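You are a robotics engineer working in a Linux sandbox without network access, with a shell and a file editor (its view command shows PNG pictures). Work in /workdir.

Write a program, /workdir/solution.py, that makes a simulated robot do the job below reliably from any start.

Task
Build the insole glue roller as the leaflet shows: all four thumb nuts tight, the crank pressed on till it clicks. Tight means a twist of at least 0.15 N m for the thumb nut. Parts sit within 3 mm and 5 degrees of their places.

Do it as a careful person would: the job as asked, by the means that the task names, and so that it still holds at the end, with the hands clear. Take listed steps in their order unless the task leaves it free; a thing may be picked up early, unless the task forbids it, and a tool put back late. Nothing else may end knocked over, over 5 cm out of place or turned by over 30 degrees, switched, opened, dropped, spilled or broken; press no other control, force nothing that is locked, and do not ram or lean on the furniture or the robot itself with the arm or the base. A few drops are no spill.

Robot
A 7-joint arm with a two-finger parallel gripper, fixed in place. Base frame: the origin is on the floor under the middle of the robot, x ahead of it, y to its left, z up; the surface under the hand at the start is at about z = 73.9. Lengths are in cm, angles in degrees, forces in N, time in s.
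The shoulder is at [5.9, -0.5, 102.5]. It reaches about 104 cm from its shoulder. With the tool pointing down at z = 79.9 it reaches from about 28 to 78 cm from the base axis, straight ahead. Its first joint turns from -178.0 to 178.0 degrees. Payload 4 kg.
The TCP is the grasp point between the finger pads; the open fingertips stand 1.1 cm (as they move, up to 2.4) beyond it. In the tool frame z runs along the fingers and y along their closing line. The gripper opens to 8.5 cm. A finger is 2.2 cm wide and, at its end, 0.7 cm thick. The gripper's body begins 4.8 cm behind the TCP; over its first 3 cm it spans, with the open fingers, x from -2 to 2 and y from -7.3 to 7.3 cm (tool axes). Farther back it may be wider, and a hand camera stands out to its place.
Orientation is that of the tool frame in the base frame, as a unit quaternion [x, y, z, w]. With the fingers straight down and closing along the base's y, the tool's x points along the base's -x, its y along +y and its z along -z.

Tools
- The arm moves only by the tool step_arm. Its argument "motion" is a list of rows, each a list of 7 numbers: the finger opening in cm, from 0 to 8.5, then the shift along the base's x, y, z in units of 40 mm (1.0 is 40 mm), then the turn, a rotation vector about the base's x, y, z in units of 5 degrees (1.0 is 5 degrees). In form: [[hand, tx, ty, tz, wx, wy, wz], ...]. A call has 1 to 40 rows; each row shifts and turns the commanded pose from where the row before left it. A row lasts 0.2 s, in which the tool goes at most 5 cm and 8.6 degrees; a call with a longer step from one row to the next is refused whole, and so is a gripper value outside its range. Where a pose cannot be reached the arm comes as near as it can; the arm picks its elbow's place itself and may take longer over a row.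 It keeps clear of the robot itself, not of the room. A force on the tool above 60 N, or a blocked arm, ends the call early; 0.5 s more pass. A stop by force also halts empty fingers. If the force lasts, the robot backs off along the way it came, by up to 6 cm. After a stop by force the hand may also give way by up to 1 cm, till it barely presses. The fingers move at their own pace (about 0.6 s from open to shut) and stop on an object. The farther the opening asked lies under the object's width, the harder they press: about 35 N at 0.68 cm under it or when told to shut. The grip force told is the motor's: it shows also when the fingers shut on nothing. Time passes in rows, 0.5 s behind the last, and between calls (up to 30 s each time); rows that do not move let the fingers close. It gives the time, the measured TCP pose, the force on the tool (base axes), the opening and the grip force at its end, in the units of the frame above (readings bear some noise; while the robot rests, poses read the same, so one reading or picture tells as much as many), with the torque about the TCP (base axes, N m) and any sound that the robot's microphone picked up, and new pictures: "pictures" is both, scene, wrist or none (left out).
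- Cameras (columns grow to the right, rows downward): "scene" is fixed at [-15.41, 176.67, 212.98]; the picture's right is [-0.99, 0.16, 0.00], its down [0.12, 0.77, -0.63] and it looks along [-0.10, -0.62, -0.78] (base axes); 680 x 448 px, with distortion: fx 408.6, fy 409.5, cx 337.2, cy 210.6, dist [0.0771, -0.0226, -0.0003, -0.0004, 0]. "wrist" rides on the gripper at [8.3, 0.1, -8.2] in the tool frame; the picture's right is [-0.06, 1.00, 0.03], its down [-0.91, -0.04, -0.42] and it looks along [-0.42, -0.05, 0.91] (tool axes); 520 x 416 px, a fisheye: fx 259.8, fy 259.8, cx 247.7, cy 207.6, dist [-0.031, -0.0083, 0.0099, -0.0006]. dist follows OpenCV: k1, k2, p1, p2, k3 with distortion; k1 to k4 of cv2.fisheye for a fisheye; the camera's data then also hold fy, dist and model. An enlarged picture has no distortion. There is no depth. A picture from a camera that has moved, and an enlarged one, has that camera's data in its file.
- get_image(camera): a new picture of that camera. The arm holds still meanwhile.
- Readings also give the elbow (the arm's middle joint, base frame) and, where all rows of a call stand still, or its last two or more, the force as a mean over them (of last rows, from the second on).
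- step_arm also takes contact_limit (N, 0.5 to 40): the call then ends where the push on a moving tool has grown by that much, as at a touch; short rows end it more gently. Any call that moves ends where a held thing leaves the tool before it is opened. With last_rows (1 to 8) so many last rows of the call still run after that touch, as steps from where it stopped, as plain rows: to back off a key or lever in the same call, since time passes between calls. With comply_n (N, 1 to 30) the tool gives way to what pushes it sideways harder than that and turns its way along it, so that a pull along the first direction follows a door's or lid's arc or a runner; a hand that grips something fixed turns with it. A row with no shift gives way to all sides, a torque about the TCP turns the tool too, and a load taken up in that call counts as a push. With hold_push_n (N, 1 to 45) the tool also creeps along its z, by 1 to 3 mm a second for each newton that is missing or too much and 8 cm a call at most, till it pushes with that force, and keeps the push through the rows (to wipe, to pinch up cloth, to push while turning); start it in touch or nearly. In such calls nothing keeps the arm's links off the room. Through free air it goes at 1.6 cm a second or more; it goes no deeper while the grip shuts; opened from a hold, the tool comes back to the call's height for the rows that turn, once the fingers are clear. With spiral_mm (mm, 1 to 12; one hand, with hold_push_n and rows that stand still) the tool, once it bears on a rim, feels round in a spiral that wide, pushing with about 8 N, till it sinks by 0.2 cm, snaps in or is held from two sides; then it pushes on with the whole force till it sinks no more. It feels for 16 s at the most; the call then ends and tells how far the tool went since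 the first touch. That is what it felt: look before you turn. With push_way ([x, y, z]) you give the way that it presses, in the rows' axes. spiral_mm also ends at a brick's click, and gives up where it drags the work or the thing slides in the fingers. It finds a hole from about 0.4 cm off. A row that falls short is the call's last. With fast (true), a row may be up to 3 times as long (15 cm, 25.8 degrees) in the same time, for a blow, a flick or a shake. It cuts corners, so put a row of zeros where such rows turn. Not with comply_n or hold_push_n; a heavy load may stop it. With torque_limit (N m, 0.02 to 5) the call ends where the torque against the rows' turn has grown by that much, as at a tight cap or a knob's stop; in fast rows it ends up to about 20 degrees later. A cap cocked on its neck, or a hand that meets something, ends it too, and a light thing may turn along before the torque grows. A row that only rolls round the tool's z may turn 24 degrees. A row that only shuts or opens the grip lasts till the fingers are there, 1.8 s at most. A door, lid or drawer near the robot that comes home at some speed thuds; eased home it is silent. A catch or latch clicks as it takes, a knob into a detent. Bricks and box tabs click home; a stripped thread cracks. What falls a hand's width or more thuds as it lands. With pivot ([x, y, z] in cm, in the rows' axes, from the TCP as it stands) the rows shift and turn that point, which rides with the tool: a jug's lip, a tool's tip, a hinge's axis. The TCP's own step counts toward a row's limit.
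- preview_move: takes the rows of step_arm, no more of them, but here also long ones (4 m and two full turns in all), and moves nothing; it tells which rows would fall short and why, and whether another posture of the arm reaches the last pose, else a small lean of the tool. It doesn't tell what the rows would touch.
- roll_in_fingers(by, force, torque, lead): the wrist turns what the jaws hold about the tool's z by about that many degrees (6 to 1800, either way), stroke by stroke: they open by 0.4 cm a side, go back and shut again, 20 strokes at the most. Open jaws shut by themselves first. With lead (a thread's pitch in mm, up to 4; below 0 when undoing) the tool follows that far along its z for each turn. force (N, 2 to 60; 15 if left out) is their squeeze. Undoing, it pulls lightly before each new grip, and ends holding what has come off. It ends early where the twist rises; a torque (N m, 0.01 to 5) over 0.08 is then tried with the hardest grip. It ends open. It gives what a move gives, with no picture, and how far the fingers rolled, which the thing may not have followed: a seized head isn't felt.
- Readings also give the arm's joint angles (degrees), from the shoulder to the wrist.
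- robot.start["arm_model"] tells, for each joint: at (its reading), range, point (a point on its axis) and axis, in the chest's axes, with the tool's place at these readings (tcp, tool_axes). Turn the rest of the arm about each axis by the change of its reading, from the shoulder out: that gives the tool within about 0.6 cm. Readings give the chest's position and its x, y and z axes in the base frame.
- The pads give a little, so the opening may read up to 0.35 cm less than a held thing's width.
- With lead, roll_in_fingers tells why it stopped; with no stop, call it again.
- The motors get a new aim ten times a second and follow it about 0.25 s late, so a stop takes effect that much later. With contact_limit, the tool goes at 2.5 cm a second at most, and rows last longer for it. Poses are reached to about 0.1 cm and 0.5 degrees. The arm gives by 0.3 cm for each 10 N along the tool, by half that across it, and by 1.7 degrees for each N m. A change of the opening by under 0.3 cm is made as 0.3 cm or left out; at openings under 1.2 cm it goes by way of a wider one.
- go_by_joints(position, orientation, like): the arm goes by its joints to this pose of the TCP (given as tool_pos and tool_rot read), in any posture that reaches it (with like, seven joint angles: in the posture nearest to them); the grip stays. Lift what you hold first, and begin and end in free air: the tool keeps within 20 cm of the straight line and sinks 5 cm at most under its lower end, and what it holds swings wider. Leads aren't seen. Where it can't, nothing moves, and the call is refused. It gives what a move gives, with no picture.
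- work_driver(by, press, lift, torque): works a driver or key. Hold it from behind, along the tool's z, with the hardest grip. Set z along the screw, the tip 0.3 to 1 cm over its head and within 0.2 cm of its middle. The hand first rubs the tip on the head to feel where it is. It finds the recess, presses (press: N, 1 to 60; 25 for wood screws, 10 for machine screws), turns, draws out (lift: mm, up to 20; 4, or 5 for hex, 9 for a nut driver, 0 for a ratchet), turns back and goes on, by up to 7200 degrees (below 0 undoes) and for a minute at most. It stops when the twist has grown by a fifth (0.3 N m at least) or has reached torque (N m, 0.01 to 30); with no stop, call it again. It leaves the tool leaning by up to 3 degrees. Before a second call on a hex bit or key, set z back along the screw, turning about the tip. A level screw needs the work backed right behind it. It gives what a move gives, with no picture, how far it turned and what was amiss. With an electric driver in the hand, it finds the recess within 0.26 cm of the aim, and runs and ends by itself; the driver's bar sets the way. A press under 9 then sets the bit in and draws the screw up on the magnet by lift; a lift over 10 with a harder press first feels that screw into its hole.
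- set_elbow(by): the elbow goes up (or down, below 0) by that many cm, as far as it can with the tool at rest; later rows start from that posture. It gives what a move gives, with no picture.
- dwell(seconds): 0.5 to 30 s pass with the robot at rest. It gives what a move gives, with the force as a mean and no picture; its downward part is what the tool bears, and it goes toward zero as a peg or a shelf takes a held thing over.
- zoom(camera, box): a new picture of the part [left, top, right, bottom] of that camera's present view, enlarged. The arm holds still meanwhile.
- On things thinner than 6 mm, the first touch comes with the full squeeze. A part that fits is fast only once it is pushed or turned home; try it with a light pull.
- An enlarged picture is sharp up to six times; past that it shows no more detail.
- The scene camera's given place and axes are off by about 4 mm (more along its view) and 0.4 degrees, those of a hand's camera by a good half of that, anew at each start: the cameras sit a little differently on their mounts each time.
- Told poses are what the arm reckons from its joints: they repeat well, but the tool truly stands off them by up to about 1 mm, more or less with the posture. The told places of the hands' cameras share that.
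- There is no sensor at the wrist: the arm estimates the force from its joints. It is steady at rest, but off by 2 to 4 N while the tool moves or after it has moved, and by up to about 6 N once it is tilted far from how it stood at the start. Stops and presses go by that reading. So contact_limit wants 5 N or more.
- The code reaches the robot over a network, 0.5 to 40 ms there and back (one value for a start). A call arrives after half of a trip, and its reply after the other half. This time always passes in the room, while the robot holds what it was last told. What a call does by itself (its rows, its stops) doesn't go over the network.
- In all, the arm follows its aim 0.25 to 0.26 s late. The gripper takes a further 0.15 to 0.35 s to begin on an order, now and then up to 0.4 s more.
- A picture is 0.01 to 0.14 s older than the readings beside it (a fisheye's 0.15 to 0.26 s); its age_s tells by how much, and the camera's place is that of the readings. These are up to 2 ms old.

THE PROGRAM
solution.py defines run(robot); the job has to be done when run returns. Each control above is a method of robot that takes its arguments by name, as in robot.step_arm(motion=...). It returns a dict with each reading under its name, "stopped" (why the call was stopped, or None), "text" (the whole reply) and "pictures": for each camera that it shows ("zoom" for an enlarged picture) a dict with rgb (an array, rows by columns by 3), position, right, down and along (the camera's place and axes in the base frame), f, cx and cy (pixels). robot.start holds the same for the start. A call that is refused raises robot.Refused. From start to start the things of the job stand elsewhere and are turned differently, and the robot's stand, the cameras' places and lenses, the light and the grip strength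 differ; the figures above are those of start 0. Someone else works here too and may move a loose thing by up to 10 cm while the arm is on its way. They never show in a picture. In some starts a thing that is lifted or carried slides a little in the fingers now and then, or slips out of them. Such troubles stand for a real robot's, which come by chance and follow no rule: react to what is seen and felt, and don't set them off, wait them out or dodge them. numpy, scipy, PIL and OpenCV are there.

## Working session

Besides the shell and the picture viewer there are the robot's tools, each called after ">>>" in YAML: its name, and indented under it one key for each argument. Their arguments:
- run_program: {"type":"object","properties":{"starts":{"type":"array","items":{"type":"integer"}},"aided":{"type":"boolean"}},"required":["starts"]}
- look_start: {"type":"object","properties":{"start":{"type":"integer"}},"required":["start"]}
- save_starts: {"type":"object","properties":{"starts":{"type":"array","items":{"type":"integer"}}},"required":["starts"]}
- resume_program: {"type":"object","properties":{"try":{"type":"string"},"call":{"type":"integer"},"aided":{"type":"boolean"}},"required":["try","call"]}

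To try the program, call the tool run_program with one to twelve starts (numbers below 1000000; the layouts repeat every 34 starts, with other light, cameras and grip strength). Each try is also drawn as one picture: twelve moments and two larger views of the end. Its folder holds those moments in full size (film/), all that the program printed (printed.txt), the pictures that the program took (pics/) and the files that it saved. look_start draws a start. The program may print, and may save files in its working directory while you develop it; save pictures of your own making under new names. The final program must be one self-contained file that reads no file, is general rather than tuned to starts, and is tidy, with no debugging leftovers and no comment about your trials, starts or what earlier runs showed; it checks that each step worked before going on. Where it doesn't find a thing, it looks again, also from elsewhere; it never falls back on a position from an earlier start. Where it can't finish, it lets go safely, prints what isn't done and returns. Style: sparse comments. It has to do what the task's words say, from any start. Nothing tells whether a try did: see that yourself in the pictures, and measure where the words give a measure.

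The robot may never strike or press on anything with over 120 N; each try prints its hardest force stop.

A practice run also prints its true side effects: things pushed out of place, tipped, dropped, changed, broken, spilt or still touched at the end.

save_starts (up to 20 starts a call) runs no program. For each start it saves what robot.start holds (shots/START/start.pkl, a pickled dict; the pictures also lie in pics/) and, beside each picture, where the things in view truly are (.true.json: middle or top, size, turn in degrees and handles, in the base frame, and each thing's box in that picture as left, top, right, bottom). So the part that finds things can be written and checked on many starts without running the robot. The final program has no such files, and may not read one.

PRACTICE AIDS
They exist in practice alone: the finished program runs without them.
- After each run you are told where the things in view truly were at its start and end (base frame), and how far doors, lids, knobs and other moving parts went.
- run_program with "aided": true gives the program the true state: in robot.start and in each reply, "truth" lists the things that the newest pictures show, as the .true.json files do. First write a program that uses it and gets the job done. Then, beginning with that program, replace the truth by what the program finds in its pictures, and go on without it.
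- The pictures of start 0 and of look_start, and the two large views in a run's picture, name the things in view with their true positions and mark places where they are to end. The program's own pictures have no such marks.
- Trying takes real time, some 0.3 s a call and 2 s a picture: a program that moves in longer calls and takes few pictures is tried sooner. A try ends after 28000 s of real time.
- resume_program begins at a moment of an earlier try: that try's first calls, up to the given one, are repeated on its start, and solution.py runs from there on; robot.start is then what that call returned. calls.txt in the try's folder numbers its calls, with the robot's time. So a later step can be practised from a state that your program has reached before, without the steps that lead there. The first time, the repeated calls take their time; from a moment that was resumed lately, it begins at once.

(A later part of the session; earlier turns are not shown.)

```bash
cd /workdir && cat src/45_bench.py src/50_arm.py
```

```text
HEADROOM = 1.8
OVER_PARTS, OVER_POSTS, OVER_LEAFLET = 8.0, POST_TOP + HEADROOM, 36.0


class Bench:
    """What is known of the table: loose things, the parts built onto the base, and bare ground."""

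    def __init__(self, table):
        self.table, self.things, self.built, self.leaflet = table, [], [], []
        self.cells = np.zeros((0, 2))

    def all(self, kind):
        return [thing for thing in self.things if thing.kind is kind]

    @property
    def base(self):
        return self.all(base)[0]

    @property
    def ground(self):
        return np.c_[self.cells, np.full(len(self.cells), self.table)]

    def open_seats(self, kind):
        return [seat for seat in kind.seats if not any(seat is taken for _, taken in self.built)]

    def missing(self, kind):
        return (len(self.open_seats(kind)) if kind.seats else 1) - len(self.all(kind))

    def add(self, thing):
        self.things.append(thing)
        if self.missing(thing.kind) < 0:
            self.things.remove(min(self.all(thing.kind), key=lambda t: t.score))

    def bodies(self, near=0 * Z, within=np.inf, but=None):
        found = []
        for thing in self.things:
            if norm((thing.centre - near)[:2]) < within + thing.kind.shape.radius:
                found += thing.bodies[thing is but:]
                if thing.kind is base:
                    found += [(kind.shape, thing.pose @ seat) for kind, seat in self.built]
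        return found

    def leaflet_points(self):
        """Points all through the tent that the leaflet forms with its back."""
        found = [NO_POINTS]
        for shape, pose in self.leaflet:
            front = apply(pose, shape.centre - 0.6 * Y + lattice(1.5, *np.diag(shape.high - shape.centre + 1.8)[::2]))
            away = np.cross(Z, pose[:3, 0])
            back = front + 2 * np.outer((apply(pose, shape.high) - front) @ away, away)
            found += [sheet - drop * Z for sheet in (front, back) for drop in range(0, 33, 4)]
        points = np.vstack(found)
        return points[points[:, 2] > self.table]

    def points(self, but=None):
        return np.vstack([self.leaflet_points()] + [apply(pose, shape.skin) for shape, pose in self.bodies(but=but)])

    def obstacles(self, near, but=None):
        points = self.points(but)
        return points[norm((points - near)[:, :2], axis=1) < 14 + 3 * (points[:, 2] - self.table)]

    def skyline(self):
        """A function that gives the safe height at points. Loose parts may have been moved anywhere."""
        def cells(points):
            return tuple(np.clip(points[:, :2] + 150, 0, 299).astype(int).T)

        tops = [thing.hull[:, 2].max() for thing in self.things if thing.kind.seats and not thing.hung]
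        unseen = OVER_PARTS if sum(map(self.missing, KINDS)) > 1 else 2
        heights, points = np.full((300, 300), max(tops + [self.table + unseen])), self.points()
        np.maximum.at(heights, cells(points), points[:, 2])
        heights = cv2.dilate(heights, cv2.getStructuringElement(cv2.MORPH_ELLIPSE, (7, 7))) + HEADROOM
        return lambda places: heights[cells(places)]

    def on_base(self, point):
        local = apply(inv(self.base.pose), point)
        return (np.abs(local - BASE.centre) < BASE.high - BASE.centre + 1.5)[:2].all()

    def seat_under(self, thing):
        """The open seat on which a thing has come to sit, or None. A nut stops where its thread begins."""
        for seat in self.open_seats(thing.kind):
            for off in inv(self.base.pose @ seat) @ thing.pose @ np.array(thing.kind.symmetries):
                if (norm(off[:2, 3]) < 0.35 and off[2, 3] < 0.4 + NUT_FREE * (thing.kind is nut)
                        and off[2, 2] > 0.98 and off[0, 0] > 0.98):
                    return seat
        return None

    def stain(self, picture, kind):
        """Masks of what has this kind's colour and belongs to no known thing, and of where that cannot be told."""
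        patch = Patch(picture, self.table, self.leaflet, self.ground)
        alike, known = [other.shape for other in KINDS + (stand,) if kind.resembles(other)], np.zeros_like(patch.view)
        for shape, pose in sorted(self.bodies(picture.eye, 55), key=lambda body: body[1][2, 3]):
            known[picture.silhouette(shape, pose)] = shape in alike
        mask = patch.colours[kind.colour] & patch.view & ~grown(known, 2)
        return grown(~grown(~mask, 2), 3), (patch.colours[kind.colour] & grown(known, 2)) | ~picture.unblocked

    def blots(self, picture, mask, weights=1.0):
        """The outlines on the table of the mask's sizeable pieces, largest first."""
        per_cm = picture.f / (picture.eye[2] - self.table)
        labels = cv2.connectedComponents((~grown(~mask, int(0.4 * per_cm))).astype(np.uint8))[1]
        sizes = np.bincount(labels.ravel(), (weights * mask).ravel()) / per_cm ** 2
        outlines = [picture.on_level(np.argwhere(labels == k)[:, ::-1], self.table)
                    for k in np.argsort(-sizes) if k and sizes[k] > 0.7]
        return [outline for outline in outlines if angle(outline.mean(0) - picture.eye, -Z) < 42]

    def strangers(self, picture):
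        """Notes the bare table in a wide picture and returns the outlines of what else lies there unexplained."""
        patch = Patch(picture, self.table, self.bodies(picture.eye, 45) + self.leaflet, self.ground)
        bare, per_cm = patch.colours["bare"], picture.f / (picture.eye[2] - self.table)
        cells = picture.on_level(np.argwhere(~grown(~bare, int(per_cm)) & patch.view)[::3, ::-1], self.table)[:, :2]
        self.cells = np.unique(np.vstack([self.cells, np.rint(cells[norm(cells - picture.eye[:2], axis=1) < 40])]), axis=0)
        return self.blots(picture, patch.view & ~bare, 0.02 + ~grown(patch.colours["plain"], 2))

    def identify(self, picture, near, fallen):
        rests = {kind: [shift(kind.stored_at * Z)] for kind in KINDS if self.open_seats(kind) or self.missing(kind)}
        for kind in fallen:
            rests[kind] += kind.rests[not kind.stored_at:]
        for thing in Patch(picture, self.table, self.bodies(near, 22) + self.leaflet, self.ground).explain(rests):
            self.add(thing)


# ---------------------------------------------------------------- the arm

class Trouble(Exception):
    """A step did not work out."""


class Stuck(Trouble):
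    """There is no next step."""


def lean_and_yaw(pose):
    lean = unit(np.cross(-Z, pose[:3, 2])) * angle(-Z, pose[:3, 2])
    return lean, bearing((turn(-lean) @ pose)[:3, 0])


def eased(steps):
    """Fractions of a move that starts and ends softly and goes no faster than in so many steps."""
    count = int(np.ceil(steps)) + 2
    pace = np.minimum(np.minimum(np.arange(1, count + 1), np.arange(count, 0, -1)), 3)
    return np.cumsum(pace) / pace.sum()


def between(start, goal, fractions):
    way, spin = goal[:3, 3] - start[:3, 3], turn_between(start, goal)
    return [shift(t * way) @ turn(t * spin, start[:3, 3]) @ start for t in fractions]


def line(start, goal, pace):
    """A straight path at up to pace cm a row."""
    steps = max(norm(goal[:3, 3] - start[:3, 3]) / pace, norm(turn_between(start, goal)) / 8)
    return between(start, goal, eased(steps)) if steps > 1e-3 else [goal]


def camera_pose(data):
    pose = shift(data["position"])
    pose[:3, :3] = Rotation.from_matrix(np.c_[data["right"], data["down"], data["along"]]).as_matrix()
    return pose


class Arm:
    """Moves the hand to absolute poses and takes pictures with its camera."""

    def __init__(self, robot):
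        self.robot, self.reading, self.heard = robot, robot.start, ""
        self.aim = self.pose
        self.grip = min(OPEN, self.opening)
        self.lens = robot.start["pictures"]["wrist"]
        self.told_mount = inv(self.pose) @ camera_pose(self.lens)
        self.mount = self.told_mount
        model = robot.start["arm_model"]
        joints = np.array(model["point"])
        self.shoulder = robot.start["chest position"] + np.r_[joints[0, :2], joints[1, 2]]
        self.upper, self.fore, self.hand = norm(np.diff([*joints[1::2], model["tcp"]], axis=0), axis=1)

    @property
    def pose(self):
        pose = shift(self.reading["tool_pos"])
        pose[:3, :3] = Rotation.from_quat(self.reading["tool_rot"]).as_matrix()
        return pose

    @property
    def opening(self):
        return self.reading["opening"]

    @property
    def force(self):
        return np.array(self.reading["force"])

    @property
    def clicked(self):
        return "snap" in self.heard or "click" in self.heard

    def call(self, control, **arguments):
        reply = getattr(self.robot, control)(**arguments)
        if "tool_pos" in reply:
            self.reading = reply
        self.heard += str(reply.get("heard", ""))
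        return reply

    def azimuth(self, point):
        return bearing(point - self.shoulder)

    def wrist(self, pose):
        return apply(pose, -self.hand * Z)

    def reaches(self, pose, spare=0.8):
        out = self.wrist(pose) - self.shoulder
        span = norm(out)
        if not 26 < span < self.upper + self.fore - spare or norm(out[:2]) < 20:
            return False
        bend = np.degrees(np.arccos(min(1, (span ** 2 + self.fore ** 2 - self.upper ** 2) / (2 * span * self.fore))))
        return angle(out, pose[:3, 2]) - 0.7 * bend < 113

    def leaned(self, pose, pivot=0.0):
        """The pose, leaned about a point on the tool's axis as far as it takes to bring the wrist in reach."""
        for _ in range(80):
            out = self.wrist(pose) - self.shoulder
            if norm(out) < self.upper + self.fore - 0.5:
                break
            pose = turn(0.5 * unit(np.cross(pose[:3, 2], out)), apply(pose, pivot * Z)) @ pose
        return pose

    def twist(self, pose):
        """About how far the last joint stands from the middle of its range in this pose."""
        here = self.reading["joint angles"][6] - lean_and_yaw(self.aim)[1] + self.azimuth(self.wrist(self.aim))
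        return wrap(here + lean_and_yaw(pose)[1] - self.azimuth(self.wrist(pose)))

    def rows(self, poses):
        return [np.r_[self.grip, (b[:3, 3] - a[:3, 3]) / 4, turn_between(a, b) / 5].tolist()
                for a, b in zip(poses, poses[1:])]

    def can_follow(self, poses):
        few = [self.leaned(pose) for pose in poses[::-1][::len(poses) // 40 + 1][::-1]]
        return "every row is in reach" in self.call("preview_move", motion=self.rows([self.aim] + few))["text"]

    def follow(self, poses, **options):
        """Goes through the poses, one a row. Returns why it stopped early, or None."""
        steps = [self.aim]
        for pose in map(self.leaned, poses):
            count = 1 + int(max(norm(pose[:3, 3] - steps[-1][:3, 3]) / 4.9, norm(turn_between(steps[-1], pose)) / 8.5))
            steps += between(steps[-1], pose, np.arange(1, count + 1) / count)
        for first in range(0, len(steps) - 1, 40):
            aim = steps[first:first + 41][-1]
            reply = self.call("step_arm", motion=self.rows(steps[first:first + 41]), **options)
            short = "out of reach" in reply["text"] or norm(self.pose[:3, 3] - aim[:3, 3]) > 2 + norm(self.force) / 12
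            self.aim = self.pose if reply["stopped"] or short else aim
            if reply["stopped"] or short:
                return reply["stopped"] or "the pose is out of reach"
        return None

    def swing(self, start, goal, pace, laps):
        """A path round the robot that turns the hand the way its last joint allows."""
        ends = []
        for pose in start, goal:
            lean, yaw = lean_and_yaw(pose)
            out = pose[:3, 3] - self.shoulder
            ends.append(np.r_[norm(out[:2]), bearing(out), out[2], yaw, apply(turn(-bearing(out) * Z), lean)])
        a, b = ends
        b[3] += 360 * round(laps + (a[3] + self.twist(goal) - self.twist(start) + b[1] - a[1] - b[3]) / 360)
        length = norm([b[0] - a[0], np.radians(b[1] - a[1]) * max(a[0], b[0]), b[2] - a[2]])
        spin = abs(b[3] - a[3]) + norm(b[4:] - a[4:]) + abs(b[1] - a[1]) * np.radians(max(norm(a[4:]), norm(b[4:])))
        states = [a + t * (b - a) for t in eased(max(length / pace, spin / 8.3))]
        return [shift(self.shoulder + s[0] * heading(s[1]) + s[2] * Z) @ turn(apply(turn(s[1] * Z), s[4:]))
                @ turn(s[3] * Z) @ DOWN for s in states]

    def go(self, poses, **options):
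        stop = self.follow(poses, **options)
        if stop:
            raise Trouble(stop)

    def move(self, goal, pace=3.0, rest=0):
        self.go(line(self.aim, goal, pace) + [goal] * rest)

    def feel(self, path, limit=8):
        """Follows a straight path till it meets something. The force reading drifts, so an early stop is tried again."""
        def left(pose):
            return norm(path[-1][:3, 3] - pose[:3, 3])

        stopped_at = np.inf
        while self.follow(path, contact_limit=limit):
            if left(self.pose) < 0.55 or left(self.pose) > stopped_at - 0.3:
                return True
            stopped_at = left(self.pose)
            onward = [pose for pose in path if left(pose) < stopped_at - 0.5]
            path = line(self.aim, onward[0], 0.16) + onward[1:]
        return False

    def lower(self, goal, via=None, slow=0.5, beyond=0.0, limit=8):
        """Goes down to goal, or a little beyond, the last part slowly. Tells whether it has met something."""
        path = [self.aim] if via is None else line(self.aim, via, 0.5)
        end = shift(-beyond * Z) @ goal
        near = between(end, path[-1], [min(1, (slow + max(beyond, 0)) / (path[-1][2, 3] - end[2, 3]))])[0]
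        return self.feel(path + line(path[-1], near, 0.5) + line(near, end, 0.16), limit)

    def touch_height(self):
        """After a stop by contact the hand rests this little above what it has met."""
        return self.call("dwell", seconds=0.5)["tool_pos"][2] - 0.1

    def settle(self):
        """In free air the aim follows the pose reached, so that no drift builds up; a little is only friction."""
        drifted = norm(self.aim[:3, 3] - self.pose[:3, 3]) > 0.25 or norm(turn_between(self.pose, self.aim)) > 1.2
        self.aim = between(self.aim, self.pose, [1 if drifted else 0.3])[0]

    @property
    def contorted(self):
        return abs(self.reading["joint angles"][2]) > 100

    def straighten(self):
        """Takes the same pose in the plain posture, with the elbow up."""
        like = [self.azimuth(self.wrist(self.pose)), 30, 0, 80, 0, 60, self.twist(self.pose)]
        with suppress(self.robot.Refused):
            self.call("go_by_joints", position=self.reading["tool_pos"], orientation=self.reading["tool_rot"],
                      like=[float(value) for value in like])
            self.aim = self.pose

    def set_grip(self, opening, rows=3):
        self.grip = float(np.clip(opening, 0, OPEN))
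        self.follow([self.aim] * rows)

    def roll(self, by, torque):
        """Turns a nut between the fingers. Tells whether the twist has risen to torque."""
        reply = self.call("roll_in_fingers", by=by, force=15, torque=torque, lead=float(np.sign(by)) * PITCH_MM)
        self.aim, self.grip = self.pose, min(OPEN, self.opening)
        log('  rolled', reply.get('fingers rolled'), reply.get('strokes'), reply['stopped'], self.opening)
        return "rose to the torque" in (reply["stopped"] or "")

    def picture(self, data):
        tool = camera_pose(data) @ inv(self.told_mount)
        return Picture(np.asarray(data["rgb"]), tool @ self.mount, data["f"], (data["cx"], data["cy"]),
                       data.get("dist"), [(gripper_shape(round(self.opening, 1)), tool)])

    def enlarge(self, low, high):
        frame = np.clip([low, high], 0, self.lens["rgb"].shape[1::-1]).astype(int).ravel().tolist()
        return self.picture(self.call("zoom", camera="wrist", box=frame)["pictures"]["zoom"])

    def look(self):
        """A wide picture without distortion."""
        centre = np.array([self.lens["cx"], self.lens["cy"]])
        return self.enlarge(centre - 0.66 * self.lens["f"], centre + 0.66 * self.lens["f"])

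    def zoom(self, points, border=12):
        """An enlarged picture that holds the points, as far as they are in view."""
        view = self.picture(self.lens)
        view.pose = self.pose @ self.mount
        pixels = np.clip(view.project(points), view.centre - 0.7 * view.f, view.centre + 0.7 * view.f)
        middle, half = (pixels.max(0) + pixels.min(0)) / 2, np.maximum(np.ptp(pixels, axis=0) / 2 + border, 44)
        return self.enlarge(middle - half, middle + half)
```

```bash
cd /workdir && cat src/55_plan.py src/60_eyes.py
```

```text
# ---------------------------------------------------------------- planning

Stop = namedtuple("Stop", "cost tool target gap drop")
Plan = namedtuple("Plan", "cost grip pick place")
NOWHERE = Stop(np.inf, None, None, 0, 0)
RAKE = 1.3


def poised(tool):
    """Where the hand stands just before it slips its fingers over a part."""
    return shift(2 * unit(Z - tool[2, 1] * tool[:3, 1])) @ tool


class Planner:
    """Chooses grips with which the hand is in reach and clear both where it takes a part and where it leaves it."""

    def __init__(self, arm, bench):
        self.arm, self.bench, self.failed = arm, bench, []

    def over_table(self, tool, opening):
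        return apply(tool, hand_shape(round(min(opening, OPEN), 1)).hull)[:, 2].min() - self.bench.table

    def room(self, tool, opening, obstacles, draw=0 * X):
        """The hand's least clearance when it comes straight down, and then in against draw, to this pose."""
        hand = hand_shape(round(min(opening, OPEN), 1))
        if self.over_table(tool, opening) < 0.18:
            return -1.0
        tall = obstacles[obstacles[:, 2] > self.arm.wrist(tool)[2] - 8]
        forearm = spaced(self.arm.wrist(tool), self.arm.shoulder, 5)[:6]
        if len(tall) and norm(tall[:, None] - forearm, axis=2).min() < 7.5:
            return -1.0
        way = [self.arm.leaned(shift(draw + up * Z) @ poised(tool)) for up in range(0, 13 if draw.any() else 3, 2)]
        return clearance(obstacles, [(hand, pose) for pose in [tool, shift(draw) @ tool][:1 + draw.any()] + way], 1.5)

    def postures(self, kind, grip, targets):
        """The tool poses in reach, handiest first, for targets that are given with a pose and a way to come free."""
        found = []
        for target, pose, way in targets:
            for tool in pose @ np.array(kind.symmetries) @ grip.pose:
                if tool[2, 2] > -0.45 or abs(tool[2, 1]) > 0.8:
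                    continue
                if self.arm.reaches(tool) and self.arm.reaches(shift(way) @ tool, 0.5):
                    twist = abs(self.arm.twist(tool))
                    cost = angle(tool[:3, 2], -Z) / 30 + twist / 400 + max(0, twist - 135) / 20
                    cost += abs(norm(self.arm.wrist(tool) - self.arm.shoulder) - 52) / 60
                    cost += 2 * sum(norm((tool - other)[:3] * (1, 1, 1, 0.1)) < 0.6 for other in self.failed)
                    found.append((cost, tool, target))
        return sorted(found, key=lambda f: f[0])

    def pick(self, kind, grip, obstacles, least, limit):
        best, targets = NOWHERE, [(thing, thing.pose, thing.draw if thing.hung else 3 * Z) for thing in obstacles]
        for cost, tool, thing in self.postures(kind, grip, targets):
            for gap, extra in (0.6, 0), (0.3, 0.6):
                if cost + extra < min(best.cost, limit):
                    room = self.room(tool, grip.width + 2 * gap, obstacles[thing], thing.draw)
                    total = cost + extra + 2 * (1.5 - room) + 20 * max(0, 0.25 - room)
                    if room > least and total < best.cost:
                        best = Stop(total, tool, thing, gap, 0)
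        return best

    def seat(self, kind, grip, obstacles, limit=np.inf, like=None):
        """Where the hand cannot go all the way, it lets the part slide the last bit."""
        best, draw = NOWHERE, kind.draw * self.bench.base.pose[:3, 0]
        targets = [(seat, self.bench.base.pose @ seat, draw if kind.draw else max(1.5, kind.way_in(seat) + 0.4) * Z)
                   for seat in self.bench.open_seats(kind)]
        for cost, tool, seat in self.postures(kind, grip, targets):
            if like and (seat is not like.target or abs(tool[:3, 1] @ like.tool[:3, 1] - 1) > 0.02):
                continue
            for drop in (0, 0.3, 0.6, 0.9, 1.2) if kind.slides else (0,):
                if cost + 2 * drop < min(best.cost, limit):
                    room = self.room(shift(drop * Z) @ tool, grip.width + 0.5, obstacles, draw)
                    total = cost + 2 * drop + max(0, 1 - room)
                    if room > (-0.08 if like and drop >= like.drop else 0.08) and total < best.cost:
                        best = Stop(total, tool, seat, 0.25, drop)
        return best

    def free_spots(self, kind, near):
        """Roomy places on the bare table, within easy reach."""
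        ground = self.bench.ground
        spots = ground[(np.abs(norm((ground - self.arm.shoulder)[:, :2], axis=1) - 50) < 14)]
        filled = cKDTree(ground).query_ball_point(spots, kind.shape.radius + 3, return_length=True)
        room = cKDTree(self.bench.points()[:, :2]).query(spots[:, :2])[0] - kind.shape.radius
        merit = np.minimum(room, 7) + 12 * filled / (np.pi * (kind.shape.radius + 3) ** 2) - norm(spots - near, axis=1) / 15
        chosen = []
        for k in np.argsort(-merit):
            if room[k] > 0.5 and len(chosen) < 3 and all(norm(spots[k] - other) > 10 for other in chosen):
                chosen.append(spots[k])
        return [(spot, self.bench.obstacles(spot)) for spot in chosen]

    def park(self, kind, grip, spots, rest, limit=np.inf):
        """Where the fingers stand out under the part, it is let go just above the table."""
        best = NOWHERE
        for rank, (spot, obstacles) in enumerate(spots):
            poses = [shift(spot) @ spin @ rest for spin in turns(Z, 1 if kind.round_in(rest) else 12)]
            for cost, tool, pose in self.postures(kind, grip, [(pose, pose, 3 * Z) for pose in poses])[:30]:
                drop = max(0, 0.2 - self.over_table(tool, grip.width))
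                cost += 0.3 * rank + 6 * drop
                if drop < 0.75 and cost < min(best.cost, limit):
                    room = self.room(shift(drop * Z) @ tool, grip.width + 1, obstacles)
                    if room > 0.5 and cost + 1.5 - room < best.cost:
                        best = Stop(cost + 1.5 - room, tool, pose, 0.5, drop)
        return best

    def transfer(self, things, least, place):
        """The best plan for one of the things; least is the room that the hand needs where it takes it."""
        kind, best = things[0].kind, Plan(np.inf, None, None, None)
        obstacles = {thing: self.bench.obstacles(thing.centre, thing) for thing in things}
        for grip in sorted(kind.grips, key=lambda g: g.cost):
            if grip.cost > best.cost - 0.5:
                break
            pick = self.pick(kind, grip, obstacles, least, best.cost - grip.cost)
            if pick is not NOWHERE and kind.fits_hand(grip):
                stop = place(kind, grip, limit=best.cost - grip.cost - pick.cost)
                if grip.cost + pick.cost + stop.cost < best.cost:
                    best = Plan(grip.cost + pick.cost + stop.cost, grip, pick, stop)
        return best if best.grip else None

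    def to_seat(self, things):
        return self.transfer(things, 0.25, partial(self.seat, obstacles=self.bench.obstacles(self.bench.base.centre)))

    def to_table(self, things):
        """A way to fetch a part nearer or to turn it over, if possible so that it can then go onto its seat."""
        kind, first = things[0].kind, None
        spots = self.free_spots(kind, things[0].centre)
        for rest in kind.rests:
            plan = self.transfer(things, -0.1, partial(self.park, spots=spots, rest=rest))
            if plan and self.to_seat([Thing(kind, plan.place.target, self.bench.table)]):
                return plan
            first = first or plan
        return first

    def shove(self, thing):
        """Two poses between which the fingertips push a thing that cannot be gripped toward open table, or None."""
        bench, found = self.bench, []
        others, everything = bench.obstacles(thing.centre, thing), bench.obstacles(thing.centre)
        inward = (self.arm.shoulder - thing.centre) * (X + Y)
        for course, flip in itertools.product(range(0, 360, 20), (0, 180)):
            way = heading(course)
            tip = thing.centre + way * (((thing.hull - thing.centre) @ way).min() - 2.2)
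            tip[2] = max(thing.hull[:, 2].min(), bench.table)
            start = self.arm.leaned(hand_pose(tip + (fingertip(RAKE) + 1.5) * Z, course + flip), fingertip(RAKE))
            start = shift((tip[2] - bench.table + 0.4 - self.over_table(start, RAKE)) * Z) @ start
            rooms = [self.room(shift(along * way) @ start, RAKE, others if along else everything) for along in (0, 3, 6)]
            if min(rooms) > 0.15 and norm((bench.ground - thing.centre - 9 * way)[:, :2], axis=1).min() < 2:
                free = clearance(others, [(thing.kind.shape, shift(5 * way) @ thing.pose)])
                found.append((free + way @ unit(inward) * (norm(inward) - 50) / 6, start, shift(6 * way) @ start))
        return max(found, key=lambda f: f[0])[1:] if found else None


# ---------------------------------------------------------------- looking about

class Scout:
    """Carries the camera over the table and keeps the bench up to date."""

    def __init__(self, robot):
        self.arm, self.bench = Arm(robot), Bench(TABLE_ABOUT)
        self.planner = Planner(self.arm, self.bench)
        self.load = self.grip = self.seen = None

    def outline(self):
        """Points all over the hand and its load, in the tool's frame."""
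        points = hand_shape(round(self.arm.grip, 1)).hull
        return np.vstack([points, apply(inv(self.grip.pose), self.load.shape.skin)]) if self.load else points

    def raised(self, pose, height=OVER_POSTS):
        """The pose, raised till the hand and its load are at least so high above the table."""
        lowest = apply(self.arm.leaned(pose), self.outline())[:, 2].min()
        return shift(max(0, self.bench.table + height - lowest) * Z) @ pose

    def route(self, goal, laps=0):
        """A load is carried low, so that it cannot fall far, and rises only over what stands in the way."""
        arm, skyline, points = self.arm, self.bench.skyline(), self.outline()
        path = arm.swing(arm.aim, goal, 3, laps) if self.load else arm.swing(self.raised(arm.aim), goal, 4, laps)
        for pose, _ in itertools.product(path, range(2)):
            placed = apply(arm.leaned(pose), points)
            lift = (skyline(placed) - placed[:, 2]).max()
            pose[2, 3] += lift if self.load else max(lift, 0)
        index = np.arange(len(path))
        heights = (np.array(path)[:, 2, 3] - 7 * np.abs(index - index[:, None])).max(1)
        path = [shift((z - pose[2, 3]) * Z) @ pose for z, pose in zip(heights, path)]
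        return line(arm.aim, path[0], 2.5) + path + line(path[-1], goal, 3) + [goal] * 2

    def travel(self, goal, height=OVER_POSTS):
        """Goes to so high above goal, over the posts and the leaflet."""
        arm, goal = self.arm, self.raised(goal, height)
        if arm.contorted and not self.load:
            arm.follow(line(arm.aim, self.raised(arm.aim, OVER_LEAFLET), 3))
            arm.straighten()
        path = self.route(goal)
        if abs(arm.twist(goal)) > 140 and not arm.can_follow(path):
            other_way = self.route(goal, -np.sign(arm.twist(goal)))
            path = other_way if arm.can_follow(other_way) else path
        arm.go(path)
        arm.settle()

    def camera_at(self, eye, yaw, tilt):
        pose = hand_pose(0 * Z, yaw, tilt)
        return shift(eye - apply(pose, self.arm.mount[:3, 3])) @ pose

    def station(self, azimuth, distance, height=42, tilt=18):
        """Puts the camera above a place on the table; a place near the robot is seen from a little farther out."""
        out = np.clip(distance, 47, 78)
        eye = self.arm.shoulder * (X + Y) + out * heading(azimuth) + (self.bench.table + height) * Z
        self.arm.grip = OPEN
        self.travel(self.camera_at(eye, azimuth, tilt + 1.3 * (distance - out)))

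    def polar(self, point):
        return self.arm.azimuth(point), norm((point - self.arm.shoulder)[:2])

    def find_base(self):
        arm, bench, first = self.arm, self.bench, self.arm.azimuth(self.arm.aim[:3, 3])
        for distance, swing in itertools.product((55, 68, 42), (0, -25, 25, -50, 50, -80, 80)):
            with suppress(Trouble):
                self.station(first + swing, distance)
            for thing in Patch(arm.look(), bench.table, []).explain({base: [np.eye(4)]}):
                pose = fit([arm.zoom(thing.hull)], BASE, thing.pose, (5, 5, 2, 0, 0, 20), reaches=(0.6, 0.4, 0.25, 0.15))
                if self.measure_base(pose):
                    return
        raise Trouble("the base is not to be seen")

    def measure_base(self, pose):
        """Takes the camera's true mount from views round the base, and the table's height from a touch on it."""
        arm, bench = self.arm, self.bench
        azimuth, distance = self.polar(pose[:3, 3])
        self.station(azimuth, min(distance + 6, 70), 44, 24)
        score, *sheet = find_leaflet(arm.look(), pose[:3, 3] + 22 * heading(azimuth), azimuth)
        bench.leaflet = [sheet] if score > 0.4 else []
        pictures = []
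        for side in azimuth + np.array([135, 45, -45, -135]):
            self.travel(hand_pose(apply(pose, 24 * Z) + 2 * heading(side), side))
            pictures.append(arm.zoom(apply(pose, BASE.hull)))
        change, pose = calibrate(pictures, pose)
        if np.mean([picture.support(BASE, pose) for picture in pictures]) < 0.6:
            return False
        arm.mount, bench.table, arm.grip = arm.mount @ change, pose[2, 3], 0.0
        touch = min((pose @ hand_pose((PLATE + fingertip(0)) * Z, yaw) for yaw in (0, 180)),
                    key=lambda tool: abs(arm.twist(tool)))
        self.travel(touch)
        arm.lower(touch, slow=1.0, beyond=0.9, limit=6)
        error = arm.touch_height() - touch[2, 3]
        arm.move(self.raised(touch))
        if abs(error) > 0.75:
            return False
        arm.mount, bench.table = shift(-error * Z) @ arm.mount, bench.table + error
        bench.add(Thing(base, shift(error * Z) @ pose, bench.table))
        return True

    def relocate(self, thing, span=1.0):
        """Takes a close look at a thing and corrects its pose. Tells whether it is still about there."""
        kind, others = thing.kind, self.bench.bodies(thing.centre, 14, thing)
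        picture = self.arm.zoom(thing.hull, 22 + 10 * span * (span > 2))
        if self.load:
            picture.blockers.append((self.load.shape, self.arm.pose @ inv(self.grip.pose)))
        step, spins = 0.2 + span / 30, [a * Z for a in (0, -3, 3, -6, 6, -10, 10) if not (a and kind.round_in(thing.pose))]
        coarse = picture.search(kind.shape, thing.pose, lattice(step, span * X, span * Y), spins, 1.5 * step, others)[1]
        poses = [refine(picture, kind, start, others) for start in (thing.pose, coarse)]
        scores = [picture.support(kind.shape, pose, others, 0.15) for pose in poses]
        if max(scores) > SURE:
            before, thing.pose = thing.centre, poses[np.argmax(scores)]
            thing.checked &= norm(thing.centre - before) < 0.7
        return max(scores) > SURE

    def observe(self, fallen=()):
        """Checks the things in view and looks into what is unexplained. Tells whether anything has changed."""
        bench, picture = self.bench, self.arm.look()
        before = {thing: thing.centre for thing in bench.things}
        for thing in before:
            shape, others = thing.kind.shape, bench.bodies(thing.centre, 14, thing) + bench.leaflet
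            in_view = picture.shows(apply(thing.pose, shape.probes), others).mean() > 0.6
            if in_view and thing.kind.seats and angle(thing.centre - picture.eye, -Z) < 50:
                if picture.support(shape, thing.pose, others, 0.4) < 0.55 and not self.relocate(thing):
                    bench.things.remove(thing)
        for outline in bench.strangers(picture)[:14]:
            near = outline.mean(0)
            if any(map(bench.missing, KINDS)) and picture.shows(outline, bench.bodies(near, 14)).mean() > 0.3:
                bench.identify(self.arm.zoom(outline, 20), near, [kind for kind in fallen if bench.missing(kind)])
        return len(before) != len(bench.things) or any(norm(t.centre - before.get(t, 0)) > 0.4 for t in bench.things)

    def examine(self, kind, near):
        """Looks at a place from several sides for a part in any attitude. Tells whether there is one."""
        arm, bench, views, pictures = self.arm, self.bench, [], []
        sides = arm.azimuth(near) + np.arange(-150, 151, 30)
        poses = [self.camera_at(near + 17 * heading(side) + 27 * Z, side, -13) for side in sides]
        poses = [pose for pose in poses if arm.reaches(pose, -6)] or poses[:2] + poses[-2:]
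        arm.grip = OPEN
        for pick in np.unique(np.rint(np.linspace(0, len(poses) - 1, 4)).astype(int)):
            with suppress(Trouble):
                self.travel(poses[pick])
            wide = arm.look()
            stain, unknown = bench.stain(wide, kind)
            places = wide.on_level(np.argwhere(~grown(~stain, 4))[:, ::-1], near[2])
            places = places[norm(places - near, axis=1) < kind.shape.radius + 5]
            if len(places):
                views.append((wide, stain, unknown))
                pictures.append(arm.zoom(places, 15 + 3 * kind.shape.radius))
        if len(views) > 1:
            poses = swarm(views, kind.shape, near, bench.table)
            thing = likeliest(pictures, kind, poses, bench.table, bench.bodies(near, 16))
            log('  examined', kind.name, near, len(views), thing.centre, angle(thing.pose[:3, 2], Z), thing.score)
            if thing.score > SURE:
                bench.add(thing)
                return True
        return False

    def survey(self, kinds, first=()):
        """Goes from one view of the table to the next, as long as a thing of these kinds is missing."""
        middle = self.arm.azimuth(self.bench.base.centre)
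        places = [*map(self.polar, first)] + [(middle + swing, distance) for swing, distance in (
            (0, 46), (30, 46), (-33, 46), (-30, 68), (0, 68), (30, 68), (16, 38), (-16, 38), (-55, 38), (-52, 60),
            (-42, 78), (-16, 78), (16, 78), (52, 60), (60, 38))]
        for place in places:
            if any(map(self.bench.missing, kinds)):
                with suppress(Trouble):
                    self.station(*place)
                yield

    def take_stock(self):
        for _ in self.survey(KINDS):
            self.observe()
        for thing in self.bench.things:
            thing.checked = True

    def search(self, kind):
        """Looks for a lost part, which may lie on any face, on other things or on the base."""
        bench, tried = self.bench, []
        for _ in self.survey([kind], [self.arm.aim[:3, 3], bench.base.centre]):
            self.observe([kind])
            picture = bench.missing(kind) and self.arm.look()
            for outline in bench.blots(picture, bench.stain(picture, kind)[0])[:3] if picture else ():
                near = outline.mean(0)
                near += (picture.eye - near) * (0.2 if bench.on_base(near) else 0.04)
                if bench.missing(kind) and all(norm(near - other) > 5 for other in tried):
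                    tried.append(near)
                    self.examine(kind, near)
```

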